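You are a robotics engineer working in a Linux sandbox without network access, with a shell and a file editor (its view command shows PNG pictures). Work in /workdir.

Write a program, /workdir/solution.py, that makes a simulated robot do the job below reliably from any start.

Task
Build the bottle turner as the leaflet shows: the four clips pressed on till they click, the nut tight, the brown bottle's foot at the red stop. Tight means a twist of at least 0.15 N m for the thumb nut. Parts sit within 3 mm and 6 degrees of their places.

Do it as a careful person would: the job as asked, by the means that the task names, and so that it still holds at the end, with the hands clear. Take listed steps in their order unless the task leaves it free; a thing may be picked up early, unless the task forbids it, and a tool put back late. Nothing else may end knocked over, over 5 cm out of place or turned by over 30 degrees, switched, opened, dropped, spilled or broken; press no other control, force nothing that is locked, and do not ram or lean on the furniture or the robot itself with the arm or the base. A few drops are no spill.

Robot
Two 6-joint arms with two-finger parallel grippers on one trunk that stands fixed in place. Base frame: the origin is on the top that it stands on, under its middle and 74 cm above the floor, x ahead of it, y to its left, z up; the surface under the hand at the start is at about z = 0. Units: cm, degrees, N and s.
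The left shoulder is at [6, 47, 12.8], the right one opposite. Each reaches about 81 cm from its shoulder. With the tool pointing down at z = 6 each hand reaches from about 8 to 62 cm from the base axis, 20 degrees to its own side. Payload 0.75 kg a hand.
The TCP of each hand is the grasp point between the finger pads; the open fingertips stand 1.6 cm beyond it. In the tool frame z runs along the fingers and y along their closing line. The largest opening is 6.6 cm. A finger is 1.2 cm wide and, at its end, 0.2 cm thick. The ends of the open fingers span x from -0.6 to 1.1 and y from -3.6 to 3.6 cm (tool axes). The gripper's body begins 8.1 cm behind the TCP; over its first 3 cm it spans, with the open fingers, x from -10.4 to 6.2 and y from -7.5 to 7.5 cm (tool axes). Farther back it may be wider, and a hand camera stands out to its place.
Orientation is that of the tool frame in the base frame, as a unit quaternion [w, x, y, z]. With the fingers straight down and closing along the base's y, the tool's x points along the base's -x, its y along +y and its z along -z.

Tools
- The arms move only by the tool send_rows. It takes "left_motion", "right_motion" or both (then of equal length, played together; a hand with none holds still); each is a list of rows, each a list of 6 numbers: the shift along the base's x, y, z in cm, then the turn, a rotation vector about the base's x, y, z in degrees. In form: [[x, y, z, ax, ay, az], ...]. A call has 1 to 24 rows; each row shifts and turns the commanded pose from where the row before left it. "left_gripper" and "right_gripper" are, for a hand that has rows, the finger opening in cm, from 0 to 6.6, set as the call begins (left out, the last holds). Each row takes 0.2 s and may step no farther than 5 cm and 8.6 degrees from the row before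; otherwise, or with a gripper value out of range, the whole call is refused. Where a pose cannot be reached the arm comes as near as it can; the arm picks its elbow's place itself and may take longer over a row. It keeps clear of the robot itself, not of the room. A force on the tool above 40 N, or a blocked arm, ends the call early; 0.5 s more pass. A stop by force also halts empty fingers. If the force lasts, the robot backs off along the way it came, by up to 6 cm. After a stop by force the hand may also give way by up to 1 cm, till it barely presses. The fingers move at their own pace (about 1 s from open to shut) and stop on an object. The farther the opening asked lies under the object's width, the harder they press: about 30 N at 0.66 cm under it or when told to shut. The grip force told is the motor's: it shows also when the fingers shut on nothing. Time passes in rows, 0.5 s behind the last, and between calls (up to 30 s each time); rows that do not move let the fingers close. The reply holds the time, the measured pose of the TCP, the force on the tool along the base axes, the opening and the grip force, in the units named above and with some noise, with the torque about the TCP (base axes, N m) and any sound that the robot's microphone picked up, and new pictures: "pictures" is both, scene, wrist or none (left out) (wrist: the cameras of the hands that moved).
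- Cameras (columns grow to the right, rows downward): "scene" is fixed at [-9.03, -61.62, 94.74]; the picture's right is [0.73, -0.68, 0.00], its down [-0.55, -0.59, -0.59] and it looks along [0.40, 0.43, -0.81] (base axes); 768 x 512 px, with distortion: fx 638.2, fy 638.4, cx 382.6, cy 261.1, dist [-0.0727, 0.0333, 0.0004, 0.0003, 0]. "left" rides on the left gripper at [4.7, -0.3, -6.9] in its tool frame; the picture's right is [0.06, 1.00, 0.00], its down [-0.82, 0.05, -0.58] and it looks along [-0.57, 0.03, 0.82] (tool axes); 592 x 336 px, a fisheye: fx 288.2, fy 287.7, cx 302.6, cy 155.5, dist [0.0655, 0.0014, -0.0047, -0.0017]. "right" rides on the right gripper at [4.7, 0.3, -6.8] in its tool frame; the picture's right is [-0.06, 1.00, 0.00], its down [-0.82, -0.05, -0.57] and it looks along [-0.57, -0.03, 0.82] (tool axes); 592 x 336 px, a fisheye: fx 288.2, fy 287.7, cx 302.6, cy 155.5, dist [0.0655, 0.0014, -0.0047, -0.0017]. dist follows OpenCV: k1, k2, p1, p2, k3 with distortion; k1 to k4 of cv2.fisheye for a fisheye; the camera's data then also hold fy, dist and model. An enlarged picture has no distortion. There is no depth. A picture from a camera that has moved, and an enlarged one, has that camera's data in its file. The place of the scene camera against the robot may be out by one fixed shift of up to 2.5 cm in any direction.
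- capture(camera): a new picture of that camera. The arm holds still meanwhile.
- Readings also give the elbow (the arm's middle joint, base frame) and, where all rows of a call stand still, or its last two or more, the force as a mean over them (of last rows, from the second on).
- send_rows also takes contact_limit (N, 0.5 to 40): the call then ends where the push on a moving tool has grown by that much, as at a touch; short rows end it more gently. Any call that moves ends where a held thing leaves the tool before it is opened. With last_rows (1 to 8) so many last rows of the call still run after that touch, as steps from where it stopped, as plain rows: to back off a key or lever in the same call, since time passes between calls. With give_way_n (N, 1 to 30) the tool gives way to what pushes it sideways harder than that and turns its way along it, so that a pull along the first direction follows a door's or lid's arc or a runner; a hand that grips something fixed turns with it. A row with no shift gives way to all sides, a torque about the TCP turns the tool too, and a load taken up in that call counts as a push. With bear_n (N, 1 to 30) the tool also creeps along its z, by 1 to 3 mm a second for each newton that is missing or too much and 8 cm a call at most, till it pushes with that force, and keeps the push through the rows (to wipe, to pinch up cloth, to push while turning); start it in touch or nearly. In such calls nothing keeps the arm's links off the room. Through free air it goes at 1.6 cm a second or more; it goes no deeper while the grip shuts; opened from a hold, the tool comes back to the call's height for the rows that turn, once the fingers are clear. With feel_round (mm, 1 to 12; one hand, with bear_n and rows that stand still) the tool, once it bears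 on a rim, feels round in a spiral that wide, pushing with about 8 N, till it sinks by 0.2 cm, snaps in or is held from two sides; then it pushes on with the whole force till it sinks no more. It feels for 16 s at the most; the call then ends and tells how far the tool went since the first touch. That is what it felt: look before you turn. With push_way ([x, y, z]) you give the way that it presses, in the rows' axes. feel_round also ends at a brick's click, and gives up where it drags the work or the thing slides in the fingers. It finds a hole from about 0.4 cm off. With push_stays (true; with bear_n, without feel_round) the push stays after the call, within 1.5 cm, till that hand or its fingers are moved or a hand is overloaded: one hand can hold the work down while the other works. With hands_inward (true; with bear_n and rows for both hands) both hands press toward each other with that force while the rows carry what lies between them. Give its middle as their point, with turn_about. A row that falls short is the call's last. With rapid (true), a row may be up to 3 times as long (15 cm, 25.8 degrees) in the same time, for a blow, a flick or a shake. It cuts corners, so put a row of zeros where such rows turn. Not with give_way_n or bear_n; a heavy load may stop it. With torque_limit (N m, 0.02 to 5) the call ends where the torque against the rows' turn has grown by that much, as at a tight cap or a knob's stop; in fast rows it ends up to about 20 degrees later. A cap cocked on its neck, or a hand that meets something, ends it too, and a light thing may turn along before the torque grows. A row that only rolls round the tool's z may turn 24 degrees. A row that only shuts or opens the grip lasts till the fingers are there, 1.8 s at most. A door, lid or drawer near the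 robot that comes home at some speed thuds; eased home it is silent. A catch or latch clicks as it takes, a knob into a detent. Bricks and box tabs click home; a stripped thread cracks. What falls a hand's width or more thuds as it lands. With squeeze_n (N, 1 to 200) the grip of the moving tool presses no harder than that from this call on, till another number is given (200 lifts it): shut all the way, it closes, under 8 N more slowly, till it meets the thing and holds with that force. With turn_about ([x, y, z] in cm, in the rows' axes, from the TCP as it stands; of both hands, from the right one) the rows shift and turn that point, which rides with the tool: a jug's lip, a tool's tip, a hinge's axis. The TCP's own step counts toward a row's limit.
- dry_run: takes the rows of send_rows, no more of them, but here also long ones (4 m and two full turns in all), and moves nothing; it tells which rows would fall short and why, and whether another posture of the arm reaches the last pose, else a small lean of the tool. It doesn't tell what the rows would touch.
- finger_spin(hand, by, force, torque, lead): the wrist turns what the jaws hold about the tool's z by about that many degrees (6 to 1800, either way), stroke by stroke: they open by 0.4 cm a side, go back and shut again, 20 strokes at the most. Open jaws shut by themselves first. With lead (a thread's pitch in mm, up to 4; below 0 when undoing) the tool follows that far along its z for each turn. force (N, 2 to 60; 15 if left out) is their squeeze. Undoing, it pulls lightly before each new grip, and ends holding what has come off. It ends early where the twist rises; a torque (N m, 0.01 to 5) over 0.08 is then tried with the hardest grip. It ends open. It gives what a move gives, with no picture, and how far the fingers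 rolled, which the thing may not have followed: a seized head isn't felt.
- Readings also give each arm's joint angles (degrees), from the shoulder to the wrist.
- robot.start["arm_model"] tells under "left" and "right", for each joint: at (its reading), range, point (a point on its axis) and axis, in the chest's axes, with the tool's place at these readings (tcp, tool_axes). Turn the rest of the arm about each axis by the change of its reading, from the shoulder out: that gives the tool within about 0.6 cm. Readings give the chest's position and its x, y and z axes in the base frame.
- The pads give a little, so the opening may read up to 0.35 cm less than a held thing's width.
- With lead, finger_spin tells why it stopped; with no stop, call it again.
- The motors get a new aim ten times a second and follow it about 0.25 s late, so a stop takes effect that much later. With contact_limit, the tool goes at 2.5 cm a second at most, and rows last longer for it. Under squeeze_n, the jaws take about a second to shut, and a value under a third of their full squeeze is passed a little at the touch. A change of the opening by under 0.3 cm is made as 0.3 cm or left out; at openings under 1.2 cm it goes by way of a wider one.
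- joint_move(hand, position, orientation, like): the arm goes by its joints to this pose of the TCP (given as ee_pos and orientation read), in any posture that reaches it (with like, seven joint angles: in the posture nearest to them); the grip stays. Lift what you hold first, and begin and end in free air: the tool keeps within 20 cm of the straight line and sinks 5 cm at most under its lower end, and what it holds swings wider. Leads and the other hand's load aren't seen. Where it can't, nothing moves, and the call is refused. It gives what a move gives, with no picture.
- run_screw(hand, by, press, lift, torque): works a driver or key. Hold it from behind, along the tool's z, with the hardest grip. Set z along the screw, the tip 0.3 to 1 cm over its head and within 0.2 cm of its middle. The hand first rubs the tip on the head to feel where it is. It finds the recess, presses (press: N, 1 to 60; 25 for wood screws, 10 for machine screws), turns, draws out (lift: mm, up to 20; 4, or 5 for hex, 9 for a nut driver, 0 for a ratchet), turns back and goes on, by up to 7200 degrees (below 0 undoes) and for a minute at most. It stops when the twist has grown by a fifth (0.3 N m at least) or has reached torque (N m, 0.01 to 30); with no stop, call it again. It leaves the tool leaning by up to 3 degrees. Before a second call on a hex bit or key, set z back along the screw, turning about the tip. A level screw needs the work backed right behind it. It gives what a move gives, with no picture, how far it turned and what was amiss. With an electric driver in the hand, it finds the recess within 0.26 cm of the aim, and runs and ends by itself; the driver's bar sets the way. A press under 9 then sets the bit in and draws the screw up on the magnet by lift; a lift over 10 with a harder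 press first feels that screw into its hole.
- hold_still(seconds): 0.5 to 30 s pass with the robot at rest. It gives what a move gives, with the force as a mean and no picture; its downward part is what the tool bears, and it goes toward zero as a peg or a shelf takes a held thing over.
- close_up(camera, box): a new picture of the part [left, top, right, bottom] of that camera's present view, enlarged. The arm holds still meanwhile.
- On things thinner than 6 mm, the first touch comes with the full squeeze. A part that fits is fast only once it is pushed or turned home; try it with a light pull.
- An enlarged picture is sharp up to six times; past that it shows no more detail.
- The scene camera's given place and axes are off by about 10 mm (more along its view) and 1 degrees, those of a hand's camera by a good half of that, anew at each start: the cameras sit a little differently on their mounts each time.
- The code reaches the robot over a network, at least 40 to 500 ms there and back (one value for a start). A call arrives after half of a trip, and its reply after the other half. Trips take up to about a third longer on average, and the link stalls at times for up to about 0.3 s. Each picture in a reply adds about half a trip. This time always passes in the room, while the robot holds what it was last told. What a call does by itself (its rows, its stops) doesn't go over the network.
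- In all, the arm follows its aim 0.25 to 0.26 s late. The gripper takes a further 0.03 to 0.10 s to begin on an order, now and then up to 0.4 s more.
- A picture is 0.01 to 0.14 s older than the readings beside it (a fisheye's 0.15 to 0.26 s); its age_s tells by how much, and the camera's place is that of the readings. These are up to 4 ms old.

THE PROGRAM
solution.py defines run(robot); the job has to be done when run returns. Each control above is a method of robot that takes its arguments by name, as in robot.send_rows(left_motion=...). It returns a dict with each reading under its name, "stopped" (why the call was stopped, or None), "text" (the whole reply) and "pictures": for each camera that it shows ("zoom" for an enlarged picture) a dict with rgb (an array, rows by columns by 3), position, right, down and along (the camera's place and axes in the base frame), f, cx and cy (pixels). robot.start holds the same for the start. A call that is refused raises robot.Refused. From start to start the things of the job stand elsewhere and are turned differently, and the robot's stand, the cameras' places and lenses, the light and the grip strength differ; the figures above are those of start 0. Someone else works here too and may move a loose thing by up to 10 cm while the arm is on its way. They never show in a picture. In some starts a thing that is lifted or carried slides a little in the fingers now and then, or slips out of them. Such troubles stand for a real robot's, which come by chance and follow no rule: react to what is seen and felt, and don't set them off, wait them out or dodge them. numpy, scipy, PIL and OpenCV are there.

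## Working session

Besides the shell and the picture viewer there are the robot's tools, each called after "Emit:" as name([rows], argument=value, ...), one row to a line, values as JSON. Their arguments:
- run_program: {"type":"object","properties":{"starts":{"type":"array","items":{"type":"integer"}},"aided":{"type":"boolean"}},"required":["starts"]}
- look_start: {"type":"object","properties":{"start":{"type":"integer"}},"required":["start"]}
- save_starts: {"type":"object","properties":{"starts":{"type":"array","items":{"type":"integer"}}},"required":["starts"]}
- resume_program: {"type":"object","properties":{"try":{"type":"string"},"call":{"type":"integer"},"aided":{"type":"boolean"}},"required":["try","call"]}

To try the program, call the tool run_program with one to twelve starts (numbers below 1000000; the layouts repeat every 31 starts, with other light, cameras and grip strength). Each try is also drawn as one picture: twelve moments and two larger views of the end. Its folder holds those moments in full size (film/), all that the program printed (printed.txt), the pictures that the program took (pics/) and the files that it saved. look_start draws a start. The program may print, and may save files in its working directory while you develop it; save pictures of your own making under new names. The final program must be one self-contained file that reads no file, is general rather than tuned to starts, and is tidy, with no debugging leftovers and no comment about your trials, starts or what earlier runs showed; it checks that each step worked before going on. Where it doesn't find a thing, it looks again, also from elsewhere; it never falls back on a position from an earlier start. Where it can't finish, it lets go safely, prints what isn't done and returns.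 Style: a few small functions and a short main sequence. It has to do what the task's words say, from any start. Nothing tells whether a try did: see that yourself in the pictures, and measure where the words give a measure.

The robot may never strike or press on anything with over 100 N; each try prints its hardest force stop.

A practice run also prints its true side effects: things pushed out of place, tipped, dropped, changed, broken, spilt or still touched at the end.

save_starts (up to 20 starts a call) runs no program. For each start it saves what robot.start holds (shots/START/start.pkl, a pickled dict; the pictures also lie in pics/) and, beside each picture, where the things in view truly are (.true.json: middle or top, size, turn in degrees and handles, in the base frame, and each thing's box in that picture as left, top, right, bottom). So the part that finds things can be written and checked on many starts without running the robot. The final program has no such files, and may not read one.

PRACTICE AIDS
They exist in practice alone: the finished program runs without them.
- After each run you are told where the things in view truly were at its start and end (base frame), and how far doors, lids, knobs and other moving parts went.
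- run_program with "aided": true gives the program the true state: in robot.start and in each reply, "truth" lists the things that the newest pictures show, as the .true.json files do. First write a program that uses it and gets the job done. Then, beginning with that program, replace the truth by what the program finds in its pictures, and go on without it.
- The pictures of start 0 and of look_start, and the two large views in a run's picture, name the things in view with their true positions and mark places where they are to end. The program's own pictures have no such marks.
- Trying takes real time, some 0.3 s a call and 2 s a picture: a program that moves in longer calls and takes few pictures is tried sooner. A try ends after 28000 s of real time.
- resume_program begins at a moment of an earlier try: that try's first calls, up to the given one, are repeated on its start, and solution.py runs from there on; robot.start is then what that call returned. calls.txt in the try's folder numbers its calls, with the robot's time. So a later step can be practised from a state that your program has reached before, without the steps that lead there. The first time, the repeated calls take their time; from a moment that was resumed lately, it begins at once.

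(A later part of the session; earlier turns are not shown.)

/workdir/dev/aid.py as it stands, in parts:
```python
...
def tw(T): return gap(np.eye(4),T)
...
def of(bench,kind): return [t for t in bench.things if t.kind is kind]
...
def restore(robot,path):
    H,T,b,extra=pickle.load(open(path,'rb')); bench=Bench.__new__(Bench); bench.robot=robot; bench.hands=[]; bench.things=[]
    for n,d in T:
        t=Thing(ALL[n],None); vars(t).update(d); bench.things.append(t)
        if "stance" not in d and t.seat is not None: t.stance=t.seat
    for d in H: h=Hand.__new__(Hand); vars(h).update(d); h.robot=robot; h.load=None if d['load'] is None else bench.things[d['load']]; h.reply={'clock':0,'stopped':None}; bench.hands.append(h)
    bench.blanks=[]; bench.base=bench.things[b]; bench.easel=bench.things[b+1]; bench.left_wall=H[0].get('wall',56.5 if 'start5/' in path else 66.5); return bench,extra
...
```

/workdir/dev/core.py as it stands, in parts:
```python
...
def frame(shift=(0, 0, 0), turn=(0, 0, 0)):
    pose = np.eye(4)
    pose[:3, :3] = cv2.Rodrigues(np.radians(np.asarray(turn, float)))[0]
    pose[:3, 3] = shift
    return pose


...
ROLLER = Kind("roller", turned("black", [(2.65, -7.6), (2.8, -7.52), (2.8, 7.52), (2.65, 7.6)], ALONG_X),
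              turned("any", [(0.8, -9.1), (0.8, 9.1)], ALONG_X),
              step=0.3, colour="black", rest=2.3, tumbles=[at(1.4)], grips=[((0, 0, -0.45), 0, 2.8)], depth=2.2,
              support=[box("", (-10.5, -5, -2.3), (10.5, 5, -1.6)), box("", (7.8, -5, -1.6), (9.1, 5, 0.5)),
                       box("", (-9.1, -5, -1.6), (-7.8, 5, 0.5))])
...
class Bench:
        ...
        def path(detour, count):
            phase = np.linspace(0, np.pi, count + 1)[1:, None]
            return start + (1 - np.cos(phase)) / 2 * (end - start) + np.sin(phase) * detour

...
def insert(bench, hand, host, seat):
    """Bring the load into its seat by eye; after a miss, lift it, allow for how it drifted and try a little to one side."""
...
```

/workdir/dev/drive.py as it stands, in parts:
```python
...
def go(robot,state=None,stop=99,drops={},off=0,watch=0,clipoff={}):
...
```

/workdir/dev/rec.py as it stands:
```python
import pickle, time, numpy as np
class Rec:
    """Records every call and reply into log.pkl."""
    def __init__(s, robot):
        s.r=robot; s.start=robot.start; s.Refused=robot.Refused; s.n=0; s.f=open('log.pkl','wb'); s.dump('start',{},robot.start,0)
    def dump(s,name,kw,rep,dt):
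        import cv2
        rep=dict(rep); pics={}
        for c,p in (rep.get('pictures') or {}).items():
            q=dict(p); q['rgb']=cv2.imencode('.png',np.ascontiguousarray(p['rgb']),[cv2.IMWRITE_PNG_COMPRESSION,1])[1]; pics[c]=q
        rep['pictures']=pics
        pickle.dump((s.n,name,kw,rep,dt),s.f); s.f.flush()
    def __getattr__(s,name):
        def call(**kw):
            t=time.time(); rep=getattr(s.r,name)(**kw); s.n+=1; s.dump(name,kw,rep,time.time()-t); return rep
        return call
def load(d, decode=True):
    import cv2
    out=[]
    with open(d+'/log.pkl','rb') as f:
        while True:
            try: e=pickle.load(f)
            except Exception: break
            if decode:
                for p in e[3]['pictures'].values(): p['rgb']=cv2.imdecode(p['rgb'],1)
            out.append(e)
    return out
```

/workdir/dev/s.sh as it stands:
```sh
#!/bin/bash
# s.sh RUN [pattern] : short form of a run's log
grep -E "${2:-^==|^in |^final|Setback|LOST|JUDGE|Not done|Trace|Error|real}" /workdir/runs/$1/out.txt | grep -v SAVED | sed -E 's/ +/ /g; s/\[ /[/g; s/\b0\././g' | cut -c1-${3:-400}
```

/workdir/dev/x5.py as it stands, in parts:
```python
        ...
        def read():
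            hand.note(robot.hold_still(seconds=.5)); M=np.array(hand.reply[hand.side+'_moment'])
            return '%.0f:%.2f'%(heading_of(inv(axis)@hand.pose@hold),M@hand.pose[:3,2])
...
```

Emit:
resume_program(try="066_start336", call=237, aided=true)

```text
start 336: the program ran to its end; ended at 491 s after 65 calls; force stops 0; side effects: none; picture: runs/067_start336/film.png
truly, at the start (base frame, cm): turner base middle [36.8, 4.5, 2.3], turned -104.0 degrees; bearing block middle [30.2, 50.4, 2.5], turned -88.0 degrees; bearing block middle [32.0, 43.5, 2.5], turned -92.0 degrees; bearing block middle [32.7, 34.5, 2.5], turned -104.0 degrees; bearing block middle [17.4, 24.7, 2.5], turned -84.0 degrees; roller middle [47.1, 38.0, 2.3], turned -78.0 degrees; roller middle [53.4, 39.3, 2.3], turned -78.0 degrees; small brown bottle middle [50.7, -32.2, 3.7], turned -126.0 degrees; stop peg middle [33.8, -20.7, 4.7], turned 89.0 degrees; hopper post middle [33.7, -27.4, 7.2], turned -91.0 degrees; hopper arm middle [23.2, -32.2, 0.6], turned -146.0 degrees; sand hopper middle [33.6, -35.2, 3.7], turned 89.0 degrees; catch pan middle [18.5, -12.5, 1.5], turned -70.0 degrees; bearing clip middle [23.2, 48.6, 0.7], turned -86.0 degrees; bearing clip middle [15.0, 36.5, 0.7], turned -77.0 degrees; bearing clip middle [12.7, 23.3, 0.7], turned -118.0 degrees
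truly, at the end (base frame, cm): turner base middle [36.8, 4.5, 2.3], turned -104.0 degrees; bearing block middle [31.5, 2.3, 3.7], turned -104.0 degrees; bearing block middle [36.5, 1.0, 3.7], turned -104.0 degrees; bearing block middle [40.6, 17.3, 3.7], turned -104.0 degrees; bearing block middle [35.6, 18.6, 3.7], turned -104.0 degrees; roller middle [38.6, 9.1, 5.4], turned -104.0 degrees; roller middle [33.5, 10.3, 5.4], turned -104.0 degrees; small brown bottle middle [50.7, -32.2, 3.7], turned -126.0 degrees; stop peg middle [37.5, 15.7, 5.4], turned 143.0 degrees; hopper post middle [33.7, -27.4, 7.2], turned -91.0 degrees; hopper arm middle [23.2, -32.2, 0.6], turned -146.0 degrees; sand hopper middle [33.6, -35.2, 3.7], turned 89.0 degrees; catch pan middle [18.5, -12.5, 1.5], turned -70.0 degrees; bearing clip middle [23.2, 48.6, 0.7], turned -86.0 degrees; bearing clip middle [15.0, 36.5, 0.7], turned -77.0 degrees; bearing clip middle [12.7, 23.3, 0.7], turned -118.0 degrees
```

```bash
cd /workdir; dev/s.sh 067_start336 "^==|^see|^in |^final|Setback"; cat > solution.py <<'EOF'
import sys; sys.path.insert(0,'/workdir/dev')
from drive import go
import core
def run(robot):
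    core.ROLLER.slides=(0,); put=core.put_aside
    def put_aside(bench,hand):
        hand.load.home=hand.load.home@core.frame((0,-30,0))
        home=hand.load.home; thing=hand.load
        try: put(bench,hand)
        finally: thing.home=home@core.frame((0,30,0)); core.ROLLER.slides=(0,-1.6,1.6)
    core.put_aside=put_aside
    go(robot,'066_start336/state_237.pkl',stop=9)
EOF
python3 - <<'EOF'
import sys; sys.path.insert(0,'/workdir/dev')
from aid import *
b,_=restore(None,'/workdir/runs/066_start336/state_237.pkl')
for t in of(b,ROLLER): print(tw(t.home), tw(t.home@frame((0,-30,0))))
EOF
```

```text
== take roller left cost .4 lean 0 2.8 4.4 [47.19 39.6 2.3 ] 402.6 237
see .97 .92 765 [.12 -2.14 .11 -.01 .1 .18]
see 1.00 .99 750 [-.08 .1 .08 .01 .04 .04]
== insert roller effort .1 248
in [.06 .02 -.03 .3 .14 -.15] [. . .]
final .98 .98 723 [.05 .02 -.05 .52 .07 -.13] .98 
== take roller left cost .5 lean 0 2.8 4.4 [53.69 41.33 2.3 ] 447.9 270
see .94 .85 731 [-.13 -2.56 .19 .11 .17 .5 ]
see 1.00 .99 750 [-.05 .09 .03 -.05 .01 -.01]
== insert roller effort .0 279
in [.09 .06 -. .45 .21 -.21] [. . .]
final .96 .96 704 [.07 .05 -.02 .47 .16 -.19] .96 
[ 47.19  39.6    2.3    0.     0.   101.92] [ 76.54  45.8    2.3    0.     0.   101.92]
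[ 53.69  41.33   2.3    0.     0.   101.62] [ 83.07  47.37   2.3    0.     0.   101.62]
```

Emit:
resume_program(try="066_start336", call=237, aided=true)

```text
start 336: the program ran to its end; ended at 578 s after 131 calls; force stops 0; side effects: none; picture: runs/068_start336/film.png
truly, at the start (base frame, cm): turner base middle [36.8, 4.5, 2.3], turned -104.0 degrees; bearing block middle [30.2, 50.4, 2.5], turned -88.0 degrees; bearing block middle [32.0, 43.5, 2.5], turned -92.0 degrees; bearing block middle [32.7, 34.5, 2.5], turned -104.0 degrees; bearing block middle [17.4, 24.7, 2.5], turned -84.0 degrees; roller middle [47.1, 38.0, 2.3], turned -78.0 degrees; roller middle [53.4, 39.3, 2.3], turned -78.0 degrees; small brown bottle middle [50.7, -32.2, 3.7], turned -126.0 degrees; stop peg middle [33.8, -20.7, 4.7], turned 89.0 degrees; hopper post middle [33.7, -27.4, 7.2], turned -91.0 degrees; hopper arm middle [23.2, -32.2, 0.6], turned -146.0 degrees; sand hopper middle [33.6, -35.2, 3.7], turned 89.0 degrees; catch pan middle [18.5, -12.5, 1.5], turned -70.0 degrees; bearing clip middle [23.2, 48.6, 0.7], turned -86.0 degrees; bearing clip middle [15.0, 36.5, 0.7], turned -77.0 degrees; bearing clip middle [12.7, 23.3, 0.7], turned -118.0 degrees
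truly, at the end (base frame, cm): turner base middle [36.8, 4.5, 2.3], turned -104.0 degrees; bearing block middle [31.5, 2.3, 3.7], turned -104.0 degrees; bearing block middle [36.5, 1.0, 3.7], turned -104.0 degrees; bearing block middle [40.6, 17.3, 3.7], turned -104.0 degrees; bearing block middle [35.6, 18.6, 3.7], turned -104.0 degrees; roller middle [38.5, 9.2, 5.4], turned -104.0 degrees; roller middle [33.5, 10.4, 5.4], turned -104.0 degrees; small brown bottle middle [50.7, -32.2, 3.7], turned -126.0 degrees; stop peg middle [37.5, 15.7, 5.4], turned 143.0 degrees; hopper post middle [33.7, -27.4, 7.2], turned -91.0 degrees; hopper arm middle [23.2, -32.2, 0.6], turned -146.0 degrees; sand hopper middle [33.6, -35.2, 3.7], turned 89.0 degrees; catch pan middle [18.5, -12.5, 1.5], turned -70.0 degrees; bearing clip middle [23.2, 48.6, 0.7], turned -86.0 degrees; bearing clip middle [15.0, 36.5, 0.7], turned -77.0 degrees; bearing clip middle [12.7, 23.3, 0.7], turned -118.0 degrees
```

```bash
cd /workdir; dev/s.sh 068_start336 "^==|^see|^in |^final|Setback|^scan|Trace|Error"
```

```text
== take roller left cost .4 lean 0 2.8 4.4 [47.19 39.6 2.3 ] 402.6 237
see .87 .85 716 [-.27 -.31 .17 -.19 .04 .09]
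see .89 .88 810 [-. -.06 .01 -.07 -.01 .14]
== insert roller effort .1 249
in [.08 .08 -.13 .27 -15.75 -.24] [. . .]
in [-.12 .01 -.14 .48 -15.56 -.35] [.03 -.05 . ]
== set down roller [32. 36. 3.34]
Setback: the roller didn't go in.
scan left 66.5 [60, 68]
== take roller left cost .3 lean 0 2.8 4.4 [33.07 35.48 1.4 ] 493.6 303
see .63 .79 703 [-.02 .14 .08 .02 -.02 .21]
see .71 .84 817 [.01 .04 .04 .03 . .04]
== insert roller effort .1 312
in [-.02 -.02 -.03 .11 .12 -.15] [. . .]
final .98 .98 727 [-.01 -.02 -.05 .19 .12 -.14] .98 
== take roller left cost .5 lean 0 2.8 4.4 [53.69 41.33 2.3 ] 535.2 335
see .84 .79 718 [-.68 -.4 .21 -.31 .09 .78]
see .96 .95 823 [.42 -1.87 .05 -.26 -.07 -.02]
== insert roller effort .0 344
in [.05 .03 -.01 .45 .16 -.01] [. . .]
final .99 .98 717 [.03 .05 -.02 .22 .12 -.05] .98 
```

```bash
cd /workdir; cat final.py; python3 final.py; python3 -c "import ast;ast.parse(open('solution.py').read())"; wc solution.py; grep -n "print(" solution.py; awk 'length>130' solution.py; python3 -m pyflakes solution.py 2>&1 | head; cp solution.py tmp/solution_069.py
```

```text
"""src -> solution.py without the debug prints"""
import glob,re
src=''.join(open(f).read() for f in sorted(glob.glob('/workdir/src/[a-z]_*.py')))
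src=re.sub(r'^ *print\("(?!Not done).*\n','',src,flags=re.M)
src=src.replace('self.maps, self.data, self.cast = {}, data, cast','self.maps = {}')
open('/workdir/solution.py','w').write(src)
compile(src,'solution.py','exec')
 1640 10377 82221 solution.py
1601:            print(f"Setback: {setback}.")
1637:        print(f"Not done: {reason}. Still to fit:", ", ".join(thing.kind.name for thing in bench.loose(*STOCK)))
python3.13: No module named pyflakes
```

Emit:
run_program(starts=[400,401,402,403,404,405,406,407,408,409,410,411], aided=false)

```text
start 400: the program ran to its end; ended at 1583 s after 851 calls; force stops 0; side effects: none; picture: runs/069_start400/film.png
truly, at the start (base frame, cm): turner base middle [37.4, 1.4, 2.3], turned -88.0 degrees; bearing block middle [32.0, 43.1, 2.5], turned -114.0 degrees; bearing block middle [35.9, 35.5, 2.5], turned -80.0 degrees; bearing block middle [29.6, 20.8, 2.5], turned -61.0 degrees; bearing block middle [19.2, 27.7, 2.5], turned -81.0 degrees; roller middle [47.3, 39.8, 2.3], turned -118.0 degrees; roller middle [52.9, 36.8, 2.3], turned -118.0 degrees; small brown bottle middle [55.2, -33.5, 3.7], turned -86.0 degrees; stop peg middle [33.3, -21.5, 4.7], turned 99.0 degrees; hopper post middle [34.3, -28.1, 7.2], turned -81.0 degrees; hopper arm middle [26.1, -28.5, 0.6], turned -173.0 degrees; sand hopper middle [35.5, -35.8, 3.7], turned 99.0 degrees; catch pan middle [17.2, -20.1, 1.5], turned -61.0 degrees; bearing clip middle [20.9, 49.3, 0.7], turned -82.0 degrees; bearing clip middle [26.8, 37.0, 0.7], turned -72.0 degrees; bearing clip middle [25.2, 31.2, 0.7], turned -86.0 degrees
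truly, at the end (base frame, cm): turner base middle [37.4, 1.4, 2.3], turned -88.0 degrees; bearing block middle [37.7, 14.8, 3.7], turned -88.0 degrees; bearing block middle [32.4, 14.7, 3.7], turned -89.0 degrees; bearing block middle [38.2, -1.9, 3.8], turned -88.0 degrees; bearing block middle [32.8, -2.1, 3.7], turned -88.0 degrees; roller middle [38.1, 6.5, 5.4], turned 92.0 degrees; roller middle [32.5, 6.3, 5.4], turned 91.0 degrees; small brown bottle middle [35.5, 1.4, 8.6], turned -88.0 degrees; hopper post middle [43.1, -6.2, 7.9], turned -88.0 degrees; hopper arm middle [39.1, -6.3, 13.3], turned -89.0 degrees; sand hopper middle [35.5, -6.4, 14.5], turned 132.0 degrees; catch pan middle [35.7, -8.6, 2.7], turned -88.0 degrees; bearing clip middle [38.4, -1.9, 6.1], turned 92.0 degrees; bearing clip middle [32.4, 14.7, 6.0], turned -89.0 degrees; bearing clip middle [37.7, 14.9, 6.0], turned -87.0 degrees; bearing clip middle [32.8, -2.1, 6.0], turned -89.0 degrees

start 401: the program ran to its end; ended at 1442 s after 865 calls; force stops 0; side effects: none; picture: runs/069_start401/film.png
truly, at the start (base frame, cm): turner base middle [32.8, 3.9, 2.3], turned -104.0 degrees; bearing block middle [18.0, 37.4, 2.5], turned -92.0 degrees; bearing block middle [28.7, 41.4, 2.5], turned -112.0 degrees; bearing block middle [19.2, 31.3, 2.5], turned -93.0 degrees; bearing block middle [41.4, 23.8, 2.5], turned -101.0 degrees; roller middle [40.3, 38.9, 2.3], turned -96.0 degrees; roller middle [46.6, 38.2, 2.3], turned -96.0 degrees; small brown bottle middle [45.6, -33.2, 3.7], turned -113.0 degrees; stop peg middle [33.7, -26.6, 4.7], turned 92.0 degrees; hopper post middle [34.0, -33.3, 7.2], turned -88.0 degrees; hopper arm middle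 [25.8, -36.1, 0.6], turned -157.0 degrees; sand hopper middle [34.2, -41.1, 3.7], turned 92.0 degrees; catch pan middle [17.5, -22.2, 1.5], turned -65.0 degrees; bearing clip middle [29.1, 45.8, 0.7], turned -103.0 degrees; bearing clip middle [31.0, 29.5, 0.7], turned -107.0 degrees; bearing clip middle [14.6, 26.3, 0.7], turned -109.0 degrees
truly, at the end (base frame, cm): turner base middle [32.8, 3.9, 2.3], turned -104.0 degrees; bearing block middle [31.6, 18.0, 3.7], turned -105.0 degrees; bearing block middle [32.6, 0.4, 3.8], turned -104.0 degrees; bearing block middle [27.4, 1.8, 3.7], turned -105.0 degrees; bearing block middle [36.7, 16.7, 3.7], turned -104.0 degrees; roller middle [34.8, 8.5, 5.4], turned -104.0 degrees; roller middle [29.5, 9.9, 5.4], turned -105.0 degrees; small brown bottle middle [30.9, 4.5, 8.6], turned -104.0 degrees; stop peg middle [33.6, 15.1, 5.4], turned -174.0 degrees; hopper post middle [36.1, -5.0, 7.9], turned -104.0 degrees; hopper arm middle [32.2, -4.0, 13.3], turned -105.0 degrees; sand hopper middle [28.7, -3.1, 14.5], turned 131.0 degrees; catch pan middle [28.3, -5.2, 2.7], turned -104.0 degrees; bearing clip middle [27.4, 1.8, 6.0], turned 75.0 degrees; bearing clip middle [32.7, 0.4, 6.1], turned -104.0 degrees; bearing clip middle [31.6, 18.0, 6.0], turned -105.0 degrees
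Setback: the catch pan isn't where it was.
Setback: the hand was held up on its way.

start 402: the program ran to its end; ended at 1551 s after 838 calls; force stops 0; side effects: none; picture: runs/069_start402/film.png
truly, at the start (base frame, cm): turner base middle [39.1, 2.5, 2.3], turned -93.0 degrees; bearing block middle [28.3, 44.4, 2.5], turned -80.0 degrees; bearing block middle [24.0, 36.8, 2.5], turned -92.0 degrees; bearing block middle [28.9, 23.2, 2.5], turned -129.0 degrees; bearing block middle [21.7, 17.1, 2.5], turned -85.0 degrees; roller middle [38.3, 35.7, 2.3], turned -98.0 degrees; roller middle [44.6, 34.9, 2.3], turned -98.0 degrees; small brown bottle middle [53.0, -29.7, 3.7], turned -105.0 degrees; stop peg middle [33.7, -22.3, 4.7], turned 99.0 degrees; hopper post middle [34.8, -28.9, 7.2], turned -81.0 degrees; hopper arm middle [27.2, -27.9, 0.6], turned 177.0 degrees; sand hopper middle [36.1, -36.6, 3.7], turned 99.0 degrees; catch pan middle [14.9, -20.5, 1.5], turned -55.0 degrees; bearing clip middle [18.8, 43.8, 0.7], turned -54.0 degrees; bearing clip middle [29.0, 33.7, 0.7], turned -71.0 degrees; bearing clip middle [10.4, 29.9, 0.7], turned -124.0 degrees
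truly, at the end (base frame, cm): turner base middle [39.1, 2.5, 2.3], turned -93.0 degrees; bearing block middle [35.3, 16.1, 3.7], turned -93.0 degrees; bearing block middle [34.3, -0.6, 3.7], turned -93.0 degrees; bearing block middle [40.6, 15.8, 3.7], turned -93.0 degrees; bearing block middle [39.6, -1.0, 3.7], turned -93.0 degrees; roller middle [40.2, 7.4, 5.4], turned -93.0 degrees; roller middle [34.7, 7.7, 5.4], turned -93.0 degrees; small brown bottle middle [37.2, 2.6, 8.7], turned -93.0 degrees; stop peg middle [37.8, 13.6, 5.4], turned 164.0 degrees; hopper post middle [44.0, -5.7, 7.9], turned -93.0 degrees; hopper arm middle [40.1, -5.4, 13.3], turned -94.0 degrees; sand hopper middle [36.5, -5.1, 14.5], turned 124.0 degrees; catch pan middle [36.5, -7.4, 2.7], turned -93.0 degrees; bearing clip middle [39.8, -1.0, 6.1], turned 86.0 degrees; bearing clip middle [40.6, 15.8, 6.0], turned -93.0 degrees; bearing clip middle [34.3, -0.6, 6.0], turned 87.0 degrees

start 403: the program ran to its end; ended at 1440 s after 860 calls; force stops 0; side effects: none; picture: runs/069_start403/film.png
truly, at the start (base frame, cm): turner base middle [36.8, -5.2, 2.3], turned -107.0 degrees; bearing block middle [26.9, 39.8, 2.5], turned -71.0 degrees; bearing block middle [30.4, 29.8, 2.5], turned -123.0 degrees; bearing block middle [19.7, 10.0, 2.5], turned -57.0 degrees; bearing block middle [29.7, 16.4, 2.5], turned -88.0 degrees; roller middle [41.4, 29.0, 2.3], turned -85.0 degrees; roller middle [47.7, 29.5, 2.3], turned -85.0 degrees; small brown bottle middle [51.9, -45.1, 3.7], turned -122.0 degrees; stop peg middle [33.6, -28.7, 4.7], turned 99.0 degrees; hopper post middle [34.6, -35.3, 7.2], turned -81.0 degrees; hopper arm middle [26.0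, -39.0, 0.6], turned -164.0 degrees; sand hopper middle [35.9, -43.0, 3.7], turned 99.0 degrees; catch pan middle [19.0, -27.0, 1.5], turned -78.0 degrees; bearing clip middle [17.1, 37.3, 0.7], turned -64.0 degrees; bearing clip middle [23.5, 31.6, 0.7], turned -100.0 degrees; bearing clip middle [17.0, 14.8, 0.7], turned -121.0 degrees
truly, at the end (base frame, cm): turner base middle [36.8, -5.2, 2.3], turned -107.0 degrees; bearing block middle [36.3, 8.9, 3.7], turned -107.0 degrees; bearing block middle [41.3, 7.4, 3.7], turned -107.0 degrees; bearing block middle [36.5, -8.7, 3.7], turned -107.0 degrees; bearing block middle [31.3, -7.1, 3.8], turned -107.0 degrees; roller middle [39.0, -0.7, 5.4], turned -106.0 degrees; roller middle [33.6, 0.8, 5.4], turned -108.0 degrees; small brown bottle middle [34.9, -4.7, 8.6], turned -107.0 degrees; stop peg middle [38.1, 5.9, 5.4], turned 135.0 degrees; hopper post middle [39.7, -14.3, 7.9], turned -107.0 degrees; hopper arm middle [35.9, -13.1, 13.3], turned -108.0 degrees; sand hopper middle [32.5, -12.0, 14.5], turned 156.0 degrees; catch pan middle [32.0, -14.2, 2.7], turned -107.0 degrees; bearing clip middle [36.6, -8.7, 6.0], turned -106.0 degrees; bearing clip middle [31.2, -7.0, 6.1], turned 73.0 degrees; bearing clip middle [41.3, 7.4, 6.0], turned -107.0 degrees
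Setback: the hopper arm isn't where it was.

start 404: the program ran to its end; ended at 1411 s after 790 calls; force stops 0; side effects: none; picture: runs/069_start404/film.png
truly, at the start (base frame, cm): turner base middle [30.8, 3.0, 2.3], turned -81.0 degrees; bearing block middle [31.9, 51.1, 2.5], turned -127.0 degrees; bearing block middle [34.5, 27.4, 2.5], turned -111.0 degrees; bearing block middle [18.5, 25.3, 2.5], turned -113.0 degrees; bearing block middle [28.9, 28.1, 2.5], turned -69.0 degrees; roller middle [45.6, 37.3, 2.3], turned -77.0 degrees; roller middle [51.9, 38.8, 2.3], turned -77.0 degrees; small brown bottle middle [47.2, -36.2, 3.7], turned -65.0 degrees; stop peg middle [35.0, -23.8, 4.7], turned 91.0 degrees; hopper post middle [35.2, -30.5, 7.2], turned -89.0 degrees; hopper arm middle [24.4, -35.1, 0.6], turned 168.0 degrees; sand hopper middle [35.3, -38.3, 3.7], turned 91.0 degrees; catch pan middle [16.3, -22.5, 1.5], turned -85.0 degrees; bearing clip middle [19.4, 41.1, 0.7], turned -123.0 degrees; bearing clip middle [28.5, 42.3, 0.7], turned -88.0 degrees; bearing clip middle [12.1, 25.1, 0.7], turned -128.0 degrees
truly, at the end (base frame, cm): turner base middle [30.8, 3.0, 2.3], turned -81.0 degrees; bearing block middle [32.0, -0.2, 3.7], turned 99.0 degrees; bearing block middle [24.1, 15.5, 3.7], turned -81.0 degrees; bearing block middle [29.3, 16.4, 3.7], turned -81.0 degrees; bearing block middle [26.7, -1.1, 3.7], turned -81.0 degrees; roller middle [30.7, 8.0, 5.4], turned -81.0 degrees; roller middle [25.4, 7.1, 5.4], turned -81.0 degrees; small brown bottle middle [28.8, 2.7, 8.7], turned -80.0 degrees; stop peg middle [27.1, 13.6, 5.4], turned 171.0 degrees; hopper post middle [37.4, -3.8, 7.9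], turned -81.0 degrees; hopper arm middle [33.5, -4.5, 13.3], turned -81.0 degrees; sand hopper middle [29.9, -5.0, 14.5], turned 132.0 degrees; catch pan middle [30.4, -7.1, 2.7], turned -81.0 degrees; bearing clip middle [32.0, -0.2, 6.0], turned -80.0 degrees; bearing clip middle [26.7, -1.1, 6.0], turned -82.0 degrees; bearing clip middle [29.3, 16.4, 6.0], turned -81.0 degrees

start 405: the program ran to its end; ended at 1373 s after 831 calls; force stops 0; side effects: none; picture: runs/069_start405/film.png
truly, at the start (base frame, cm): turner base middle [31.3, 4.1, 2.3], turned -107.0 degrees; bearing block middle [32.6, 48.0, 2.5], turned -78.0 degrees; bearing block middle [17.4, 33.9, 2.5], turned -71.0 degrees; bearing block middle [38.9, 36.6, 2.5], turned -85.0 degrees; bearing block middle [35.1, 29.1, 2.5], turned -96.0 degrees; roller middle [50.4, 37.0, 2.3], turned -90.0 degrees; roller middle [56.8, 37.0, 2.3], turned -90.0 degrees; small brown bottle middle [44.3, -37.5, 3.7], turned -91.0 degrees; stop peg middle [36.5, -27.1, 4.7], turned 84.0 degrees; hopper post middle [35.8, -33.8, 7.2], turned -96.0 degrees; hopper arm middle [13.2, -23.7, 0.6], turned -152.0 degrees; sand hopper middle [35.0, -41.6, 3.7], turned 84.0 degrees; catch pan middle [23.2, -20.9, 1.5], turned -105.0 degrees; bearing clip middle [31.0, 33.8, 0.7], turned -94.0 degrees; bearing clip middle [12.6, 36.2, 0.7], turned -122.0 degrees; bearing clip middle [36.2, 39.8, 0.7], turned -93.0 degrees
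truly, at the end (base frame, cm): turner base middle [31.3, 4.1, 2.3], turned -107.0 degrees; bearing block middle [30.9, 0.7, 3.7], turned -107.0 degrees; bearing block middle [25.8, 2.2, 3.7], turned -107.0 degrees; bearing block middle [35.9, 16.7, 3.7], turned -107.0 degrees; bearing block middle [30.8, 18.3, 3.7], turned -107.0 degrees; roller middle [33.4, 8.5, 5.4], turned -107.0 degrees; roller middle [28.2, 10.1, 5.4], turned 73.0 degrees; small brown bottle middle [29.4, 4.8, 8.7], turned -107.0 degrees; stop peg middle [32.6, 15.2, 5.4], turned 154.0 degrees; hopper post middle [34.1, -4.9, 7.9], turned -107.0 degrees; hopper arm middle [30.4, -3.7, 13.3], turned -108.0 degrees; sand hopper middle [26.9, -2.6, 14.5], turned 139.0 degrees; catch pan middle [26.4, -4.8, 2.7], turned -107.0 degrees; bearing clip middle [35.9, 16.7, 6.0], turned -107.0 degrees; bearing clip middle [30.9, 0.6, 6.0], turned -107.0 degrees; bearing clip middle [25.8, 2.2, 6.0], turned -107.0 degrees

start 406: the program ran to its end; ended at 1236 s after 803 calls; force stops 0; side effects: none; picture: runs/069_start406/film.png
truly, at the start (base frame, cm): turner base middle [31.5, 2.6, 2.3], turned -102.0 degrees; bearing block middle [30.1, 50.1, 2.5], turned -117.0 degrees; bearing block middle [29.2, 42.6, 2.5], turned -73.0 degrees; bearing block middle [30.5, 24.2, 2.5], turned -90.0 degrees; bearing block middle [29.0, 28.6, 2.5], turned -86.0 degrees; roller middle [41.5, 41.3, 2.3], turned -113.0 degrees; roller middle [47.4, 38.8, 2.3], turned -113.0 degrees; small brown bottle middle [44.1, -35.2, 3.7], turned -82.0 degrees; stop peg middle [34.6, -24.4, 4.7], turned 83.0 degrees; hopper post middle [33.7, -31.0, 7.2], turned -97.0 degrees; hopper arm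 middle [21.3, -36.8, 0.6], turned -167.0 degrees; sand hopper middle [32.7, -38.7, 3.7], turned 83.0 degrees; catch pan middle [23.7, -22.0, 1.5], turned -84.0 degrees; bearing clip middle [14.7, 33.6, 0.7], turned -108.0 degrees; bearing clip middle [29.3, 32.9, 0.7], turned -118.0 degrees; bearing clip middle [24.2, 37.7, 0.7], turned -93.0 degrees
truly, at the end (base frame, cm): turner base middle [31.5, 2.6, 2.3], turned -102.0 degrees; bearing block middle [29.8, 16.7, 3.7], turned -103.0 degrees; bearing block middle [34.9, 15.6, 3.7], turned -102.0 degrees; bearing block middle [26.2, 0.3, 3.8], turned -102.0 degrees; bearing block middle [31.5, -0.8, 3.8], turned -102.0 degrees; roller middle [33.3, 7.3, 5.4], turned 79.0 degrees; roller middle [27.9, 8.7, 5.4], turned 77.0 degrees; small brown bottle middle [29.6, 3.0, 8.6], turned -102.0 degrees; stop peg middle [31.9, 13.8, 5.4], turned 138.0 degrees; hopper post middle [35.2, -6.2, 7.9], turned -102.0 degrees; hopper arm middle [31.3, -5.3, 13.3], turned -103.0 degrees; sand hopper middle [27.8, -4.5, 14.5], turned 119.0 degrees; catch pan middle [27.5, -6.7, 2.7], turned -102.0 degrees; bearing clip middle [31.6, -0.9, 6.1], turned 79.0 degrees; bearing clip middle [34.9, 15.6, 6.0], turned -102.0 degrees; bearing clip middle [26.0, 0.3, 6.1], turned -102.0 degrees

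start 407: the program ran to its end; ended at 1339 s after 829 calls; force stops 0; side effects: none; picture: runs/069_start407/film.png
truly, at the start (base frame, cm): turner base middle [33.3, 2.6, 2.3], turned -80.0 degrees; bearing block middle [32.4, 47.1, 2.5], turned -61.0 degrees; bearing block middle [35.7, 29.1, 2.5], turned -111.0 degrees; bearing block middle [33.1, 38.2, 2.5], turned -70.0 degrees; bearing block middle [30.2, 30.9, 2.5], turned -106.0 degrees; roller middle [46.6, 36.4, 2.3], turned -64.0 degrees; roller middle [52.3, 39.2, 2.3], turned -64.0 degrees; small brown bottle middle [46.0, -37.2, 3.7], turned -82.0 degrees; stop peg middle [35.9, -19.5, 4.7], turned 79.0 degrees; hopper post middle [34.6, -26.1, 7.2], turned -101.0 degrees; hopper arm middle [13.0, -30.1, 0.6], turned 177.0 degrees; sand hopper middle [33.1, -33.7, 3.7], turned 79.0 degrees; catch pan middle [13.7, -14.9, 1.5], turned -119.0 degrees; bearing clip middle [17.8, 45.3, 0.7], turned -61.0 degrees; bearing clip middle [24.8, 38.3, 0.7], turned -77.0 degrees; bearing clip middle [11.2, 26.5, 0.7], turned -109.0 degrees
truly, at the end (base frame, cm): turner base middle [33.3, 2.6, 2.3], turned -80.0 degrees; bearing block middle [29.3, -1.6, 3.7], turned -80.0 degrees; bearing block middle [31.7, 15.9, 3.7], turned -80.0 degrees; bearing block middle [34.6, -0.7, 3.8], turned -80.0 degrees; bearing block middle [26.5, 15.0, 3.7], turned -80.0 degrees; roller middle [33.3, 7.5, 5.4], turned -80.0 degrees; roller middle [27.9, 6.7, 5.4], turned -80.0 degrees; small brown bottle middle [31.4, 2.3, 8.7], turned -80.0 degrees; stop peg middle [29.5, 13.1, 5.4], turned 156.0 degrees; hopper post middle [40.0, -4.2, 7.9], turned -80.0 degrees; hopper arm middle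 [36.1, -4.8, 13.3], turned -81.0 degrees; sand hopper middle [32.5, -5.4, 14.5], turned 118.0 degrees; catch pan middle [33.1, -7.6, 2.7], turned -80.0 degrees; bearing clip middle [34.8, -0.6, 6.1], turned -80.0 degrees; bearing clip middle [29.3, -1.6, 6.0], turned -79.0 degrees; bearing clip middle [26.5, 15.0, 6.0], turned -82.0 degrees
Setback: the roller slipped out of the fingers.

start 408: the program ran to its end; ended at 1617 s after 866 calls; force stops 0; side effects: none; picture: runs/069_start408/film.png
truly, at the start (base frame, cm): turner base middle [37.9, -6.2, 2.3], turned -96.0 degrees; bearing block middle [29.6, 40.1, 2.5], turned -113.0 degrees; bearing block middle [19.5, 29.2, 2.5], turned -50.0 degrees; bearing block middle [17.5, 16.9, 2.5], turned -124.0 degrees; bearing block middle [23.8, 12.3, 2.5], turned -57.0 degrees; roller middle [48.0, 29.3, 2.3], turned -111.0 degrees; roller middle [54.0, 27.0, 2.3], turned -111.0 degrees; small brown bottle middle [47.6, -44.2, 3.7], turned -112.0 degrees; stop peg middle [33.1, -31.7, 4.7], turned 101.0 degrees; hopper post middle [34.4, -38.2, 7.2], turned -79.0 degrees; hopper arm middle [11.7, -30.9, 0.6], turned 160.0 degrees; sand hopper middle [35.9, -45.9, 3.7], turned 101.0 degrees; catch pan middle [22.4, -31.3, 1.5], turned -57.0 degrees; bearing clip middle [15.5, 38.6, 0.7], turned -98.0 degrees; bearing clip middle [34.3, 17.3, 0.7], turned -53.0 degrees; bearing clip middle [26.5, 21.1, 0.7], turned -127.0 degrees
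truly, at the end (base frame, cm): turner base middle [38.0, -6.2, 2.3], turned -96.0 degrees; bearing block middle [39.9, 7.1, 3.7], turned -95.0 degrees; bearing block middle [34.7, 7.7, 3.7], turned -96.0 degrees; bearing block middle [33.0, -9.1, 3.7], turned -96.0 degrees; bearing block middle [38.3, -9.6, 3.7], turned -96.0 degrees; roller middle [33.8, -0.9, 5.4], turned 84.0 degrees; roller middle [39.2, -1.3, 5.4], turned 85.0 degrees; small brown bottle middle [36.0, -6.0, 8.7], turned -95.0 degrees; stop peg middle [37.1, 5.0, 5.4], turned 164.0 degrees; hopper post middle [42.5, -14.5, 7.9], turned -96.0 degrees; hopper arm middle [38.6, -14.1, 13.3], turned -97.0 degrees; sand hopper middle [35.0, -13.7, 14.5], turned 136.0 degrees; catch pan middle [35.0, -15.9, 2.7], turned 84.0 degrees; bearing clip middle [38.4, -9.6, 6.1], turned 85.0 degrees; bearing clip middle [34.7, 7.7, 6.0], turned -96.0 degrees; bearing clip middle [32.9, -9.1, 6.0], turned -97.0 degrees
Setback: the roller slipped out of the fingers.
Setback: the catch pan isn't where it was.

start 409: the program ran to its end; ended at 1427 s after 815 calls; force stops 0; side effects: none; picture: runs/069_start409/film.png
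truly, at the start (base frame, cm): turner base middle [36.5, -2.6, 2.3], turned -84.0 degrees; bearing block middle [29.9, 33.8, 2.5], turned -126.0 degrees; bearing block middle [34.1, 28.0, 2.5], turned -79.0 degrees; bearing block middle [18.0, 21.6, 2.5], turned -72.0 degrees; bearing block middle [31.9, 19.3, 2.5], turned -111.0 degrees; roller middle [43.4, 29.4, 2.3], turned -106.0 degrees; roller middle [49.5, 27.7, 2.3], turned -106.0 degrees; small brown bottle middle [44.1, -32.9, 3.7], turned -95.0 degrees; stop peg middle [33.1, -31.2, 4.7], turned 91.0 degrees; hopper post middle [33.2, -37.9, 7.2], turned -89.0 degrees; hopper arm middle [17.6, -33.7, 0.6], turned 150.0 degrees; sand hopper middle [33.3, -45.7, 3.7], turned 91.0 degrees; catch pan middle [20.0, -21.3, 1.5], turned -128.0 degrees; bearing clip middle [16.3, 33.6, 0.7], turned -128.0 degrees; bearing clip middle [20.7, 29.1, 0.7], turned -70.0 degrees; bearing clip middle [27.4, 27.9, 0.7], turned -99.0 degrees
truly, at the end (base frame, cm): turner base middle [36.5, -2.6, 2.3], turned -84.0 degrees; bearing block middle [30.5, 10.3, 3.7], turned -84.0 degrees; bearing block middle [37.6, -5.9, 3.8], turned -84.0 degrees; bearing block middle [35.7, 10.8, 3.7], turned -83.0 degrees; bearing block middle [32.2, -6.5, 3.7], turned -84.0 degrees; roller middle [36.7, 2.5, 5.4], turned -83.0 degrees; roller middle [31.3, 1.8, 5.4], turned -84.0 degrees; small brown bottle middle [34.6, -2.7, 8.6], turned -83.0 degrees; stop peg middle [33.4, 8.1, 5.4], turned 165.0 degrees; hopper post middle [42.7, -9.8, 7.9], turned -84.0 degrees; hopper arm middle [38.8, -10.2, 13.3], turned -85.0 degrees; sand hopper middle [35.2, -10.5, 14.5], turned 144.0 degrees; catch pan middle [35.6, -12.7, 2.7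], turned -84.0 degrees; bearing clip middle [37.7, -5.9, 6.1], turned -83.0 degrees; bearing clip middle [32.2, -6.5, 6.0], turned 97.0 degrees; bearing clip middle [30.5, 10.3, 6.0], turned -85.0 degrees

start 410: the program ran to its end; ended at 1545 s after 877 calls; force stops 0; side effects: none; picture: runs/069_start410/film.png
truly, at the start (base frame, cm): turner base middle [34.5, -5.3, 2.3], turned -80.0 degrees; bearing block middle [19.1, 25.2, 2.5], turned -96.0 degrees; bearing block middle [31.8, 20.4, 2.5], turned -94.0 degrees; bearing block middle [35.4, 28.2, 2.5], turned -61.0 degrees; bearing block middle [31.7, 14.4, 2.5], turned -98.0 degrees; roller middle [45.5, 27.8, 2.3], turned -97.0 degrees; roller middle [51.9, 27.1, 2.3], turned -97.0 degrees; small brown bottle middle [46.0, -43.7, 3.7], turned -88.0 degrees; stop peg middle [35.9, -30.9, 4.7], turned 82.0 degrees; hopper post middle [35.0, -37.6, 7.2], turned -98.0 degrees; hopper arm middle [26.1, -47.3, 0.6], turned -174.0 degrees; sand hopper middle [33.9, -45.3, 3.7], turned 82.0 degrees; catch pan middle [15.3, -21.8, 1.5], turned -66.0 degrees; bearing clip middle [14.8, 35.8, 0.7], turned -118.0 degrees; bearing clip middle [12.4, 26.4, 0.7], turned -79.0 degrees; bearing clip middle [29.6, 24.5, 0.7], turned -61.0 degrees
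truly, at the end (base frame, cm): turner base middle [34.5, -5.3, 2.3], turned -80.0 degrees; bearing block middle [32.8, 7.9, 3.7], turned -79.0 degrees; bearing block middle [27.6, 7.0, 3.7], turned -80.0 degrees; bearing block middle [35.9, -8.6, 3.8], turned -80.0 degrees; bearing block middle [30.6, -9.5, 3.7], turned -80.0 degrees; roller middle [34.4, -0.4, 5.4], turned -79.0 degrees; roller middle [29.1, -1.4, 5.4], turned -80.0 degrees; small brown bottle middle [32.6, -5.6, 8.7], turned -79.0 degrees; stop peg middle [30.6, 5.1, 5.4], turned 163.0 degrees; hopper post middle [41.3, -12.0, 7.9], turned -80.0 degrees; hopper arm middle [37.4, -12.8, 13.3], turned -80.0 degrees; sand hopper middle [33.8, -13.4, 14.5], turned 124.0 degrees; catch pan middle [34.4, -15.5, 2.7], turned -80.0 degrees; bearing clip middle [36.0, -8.5, 6.1], turned -81.0 degrees; bearing clip middle [30.6, -9.5, 6.0], turned 100.0 degrees; bearing clip middle [27.6, 7.0, 6.0], turned -81.0 degrees
Setback: the thumb nut didn't stay in its place.

start 411: the program ran to its end; ended at 689 s after 469 calls; force stops 0; side effects: none; picture: runs/069_start411/film.png
truly, at the start (base frame, cm): turner base middle [32.2, 4.6, 2.3], turned -73.0 degrees; bearing block middle [19.2, 46.0, 2.5], turned -118.0 degrees; bearing block middle [32.0, 37.9, 2.5], turned -74.0 degrees; bearing block middle [30.1, 32.0, 2.5], turned -100.0 degrees; bearing block middle [33.2, 28.6, 2.5], turned -96.0 degrees; roller middle [39.7, 34.9, 2.3], turned -95.0 degrees; roller middle [46.1, 34.4, 2.3], turned -95.0 degrees; small brown bottle middle [51.2, -32.4, 3.7], turned -84.0 degrees; stop peg middle [34.9, -23.8, 4.7], turned 80.0 degrees; hopper post middle [33.7, -30.4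, 7.2], turned -100.0 degrees; hopper arm middle [22.5, -26.4, 0.6], turned 168.0 degrees; sand hopper middle [32.4, -38.1, 3.7], turned 80.0 degrees; catch pan middle [13.6, -10.2, 1.5], turned -101.0 degrees; bearing clip middle [31.4, 47.9, 0.7], turned -55.0 degrees; bearing clip middle [23.3, 38.6, 0.7], turned -67.0 degrees; bearing clip middle [21.9, 30.7, 0.7], turned -85.0 degrees
truly, at the end (base frame, cm): turner base middle [32.2, 4.6, 2.3], turned -73.0 degrees; bearing block middle [24.0, 16.1, 3.7], turned 107.0 degrees; bearing block middle [33.8, 1.5, 3.7], turned -73.0 degrees; bearing block middle [28.8, 0.0, 3.7], turned -73.0 degrees; bearing block middle [29.0, 17.6, 3.7], turned -73.0 degrees; roller middle [31.5, 9.3, 5.4], turned -73.0 degrees; roller middle [52.2, 31.5, 1.4], turned -92.0 degrees; small brown bottle middle [51.2, -32.4, 3.7], turned -84.0 degrees; stop peg middle [27.2, 14.5, 5.4], turned 167.0 degrees; hopper post middle [33.7, -30.4, 7.2], turned -100.0 degrees; hopper arm middle [22.5, -26.4, 0.6], turned 168.0 degrees; sand hopper middle [32.4, -38.1, 3.7], turned 80.0 degrees; catch pan middle [13.6, -10.2, 1.5], turned -101.0 degrees; bearing clip middle [31.4, 47.9, 0.7], turned -55.0 degrees; bearing clip middle [23.3, 38.6, 0.7], turned -67.0 degrees; bearing clip middle [21.9, 30.7, 0.7], turned -85.0 degrees
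Setback: the bearing block didn't go in.
Setback: the roller slipped out of the fingers.
Setback: the roller slipped out of the fingers.
Setback: no roller is found within reach.
Setback: no roller is found within reach.
Setback: no roller is found within reach.
Setback: no roller is found within reach.
Setback: no roller is found within reach.
Setback: no roller is found within reach.
Setback: no roller is found within reach.
Setback: no roller is found within reach.
Setback: no roller is found within reach.
Not done: no roller is found within reach. Still to fit: bottle, hopper, hopper post, hopper arm, thumb nut, catch pan, roller, clip, clip, clip, clip
```

```bash
cd /workdir
ls runs/069_start411 runs/069_start411/film; wc -l runs/069_start411/calls.txt; grep -n -i "left the\|slip\|heard\|thud" runs/069_start411/calls.txt | cut -c1-260 | head -20; sed -n '1,3p' runs/069_start411/calls.txt | cut -c1-300; ls runs/069_start411/pics | tail -130 | tr '\n' ' '
```

```text
runs/069_start411:
calls.txt
film
film.png
pics
printed.txt
solution.py

runs/069_start411/film:
00_0s.png
01_25s.png
02_63s.png
03_96s.png
04_122s.png
05_176s.png
06_220s.png
07_305s.png
08_377s.png
09_465s.png
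10_641s.png
11_689s.png
469 runs/069_start411/calls.txt
1 0.8 s joint_move
2 3.2 s send_rows
3 4.0 s joint_move
208_zoom.json 208_zoom.png 215_zoom.json 215_zoom.png 219_zoom.json 219_zoom.png 221_zoom.json 221_zoom.png 229_zoom.json 229_zoom.png 232_zoom.json 232_zoom.png 234_zoom.json 234_zoom.png 243_zoom.json 243_zoom.png 246_zoom.json 246_zoom.png 248_zoom.json 248_zoom.png 255_zoom.json 255_zoom.png 258_zoom.json 258_zoom.png 260_zoom.json 260_zoom.png 267_zoom.json 267_zoom.png 270_zoom.json 270_zoom.png 273_zoom.json 273_zoom.png 280_zoom.json 280_zoom.png 283_zoom.json 283_zoom.png 285_zoom.json 285_zoom.png 294_zoom.json 294_zoom.png 297_zoom.json 297_zoom.png 299_zoom.json 299_zoom.png 306_zoom.json 306_zoom.png 309_zoom.json 309_zoom.png 311_zoom.json 311_zoom.png 319_zoom.json 319_zoom.png 322_zoom.json 322_zoom.png 324_zoom.json 324_zoom.png 331_zoom.json 331_zoom.png 336_zoom.json 336_zoom.png 346_zoom.json 346_zoom.png 348_zoom.json 348_zoom.png 355_zoom.json 355_zoom.png 357_zoom.json 357_zoom.png 359_zoom.json 359_zoom.png 376_zoom.json 376_zoom.png 379_zoom.json 379_zoom.png 386_zoom.json 386_zoom.png 388_zoom.json 388_zoom.png 396_zoom.json 396_zoom.png 399_zoom.json 399_zoom.png 401_zoom.json 401_zoom.png 413_zoom.json 413_zoom.png 416_zoom.json 416_zoom.png 423_zoom.json 423_zoom.png 425_zoom.json 425_zoom.png 433_zoom.json 433_zoom.png 437_zoom.json 437_zoom.png 439_zoom.json 439_zoom.png 447_zoom.json 447_zoom.png 449_zoom.json 449_zoom.png 451_zoom.json 451_zoom.png 464_zoom.json 464_zoom.png 467_zoom.json 467_zoom.png 470_zoom.json 470_zoom.png 472_zoom.json 472_zoom.png 481_zoom.json 481_zoom.png 486_zoom.json 486_zoom.png 490_zoom.json 490_zoom.png 493_zoom.json 493_zoom.png 496_zoom.json 496_zoom.png 501_zoom.json 501_zoom.png 505_zoom.json 505_zoom.png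 508_zoom.json 508_zoom.png 513_zoom.json 513_zoom.png 
```

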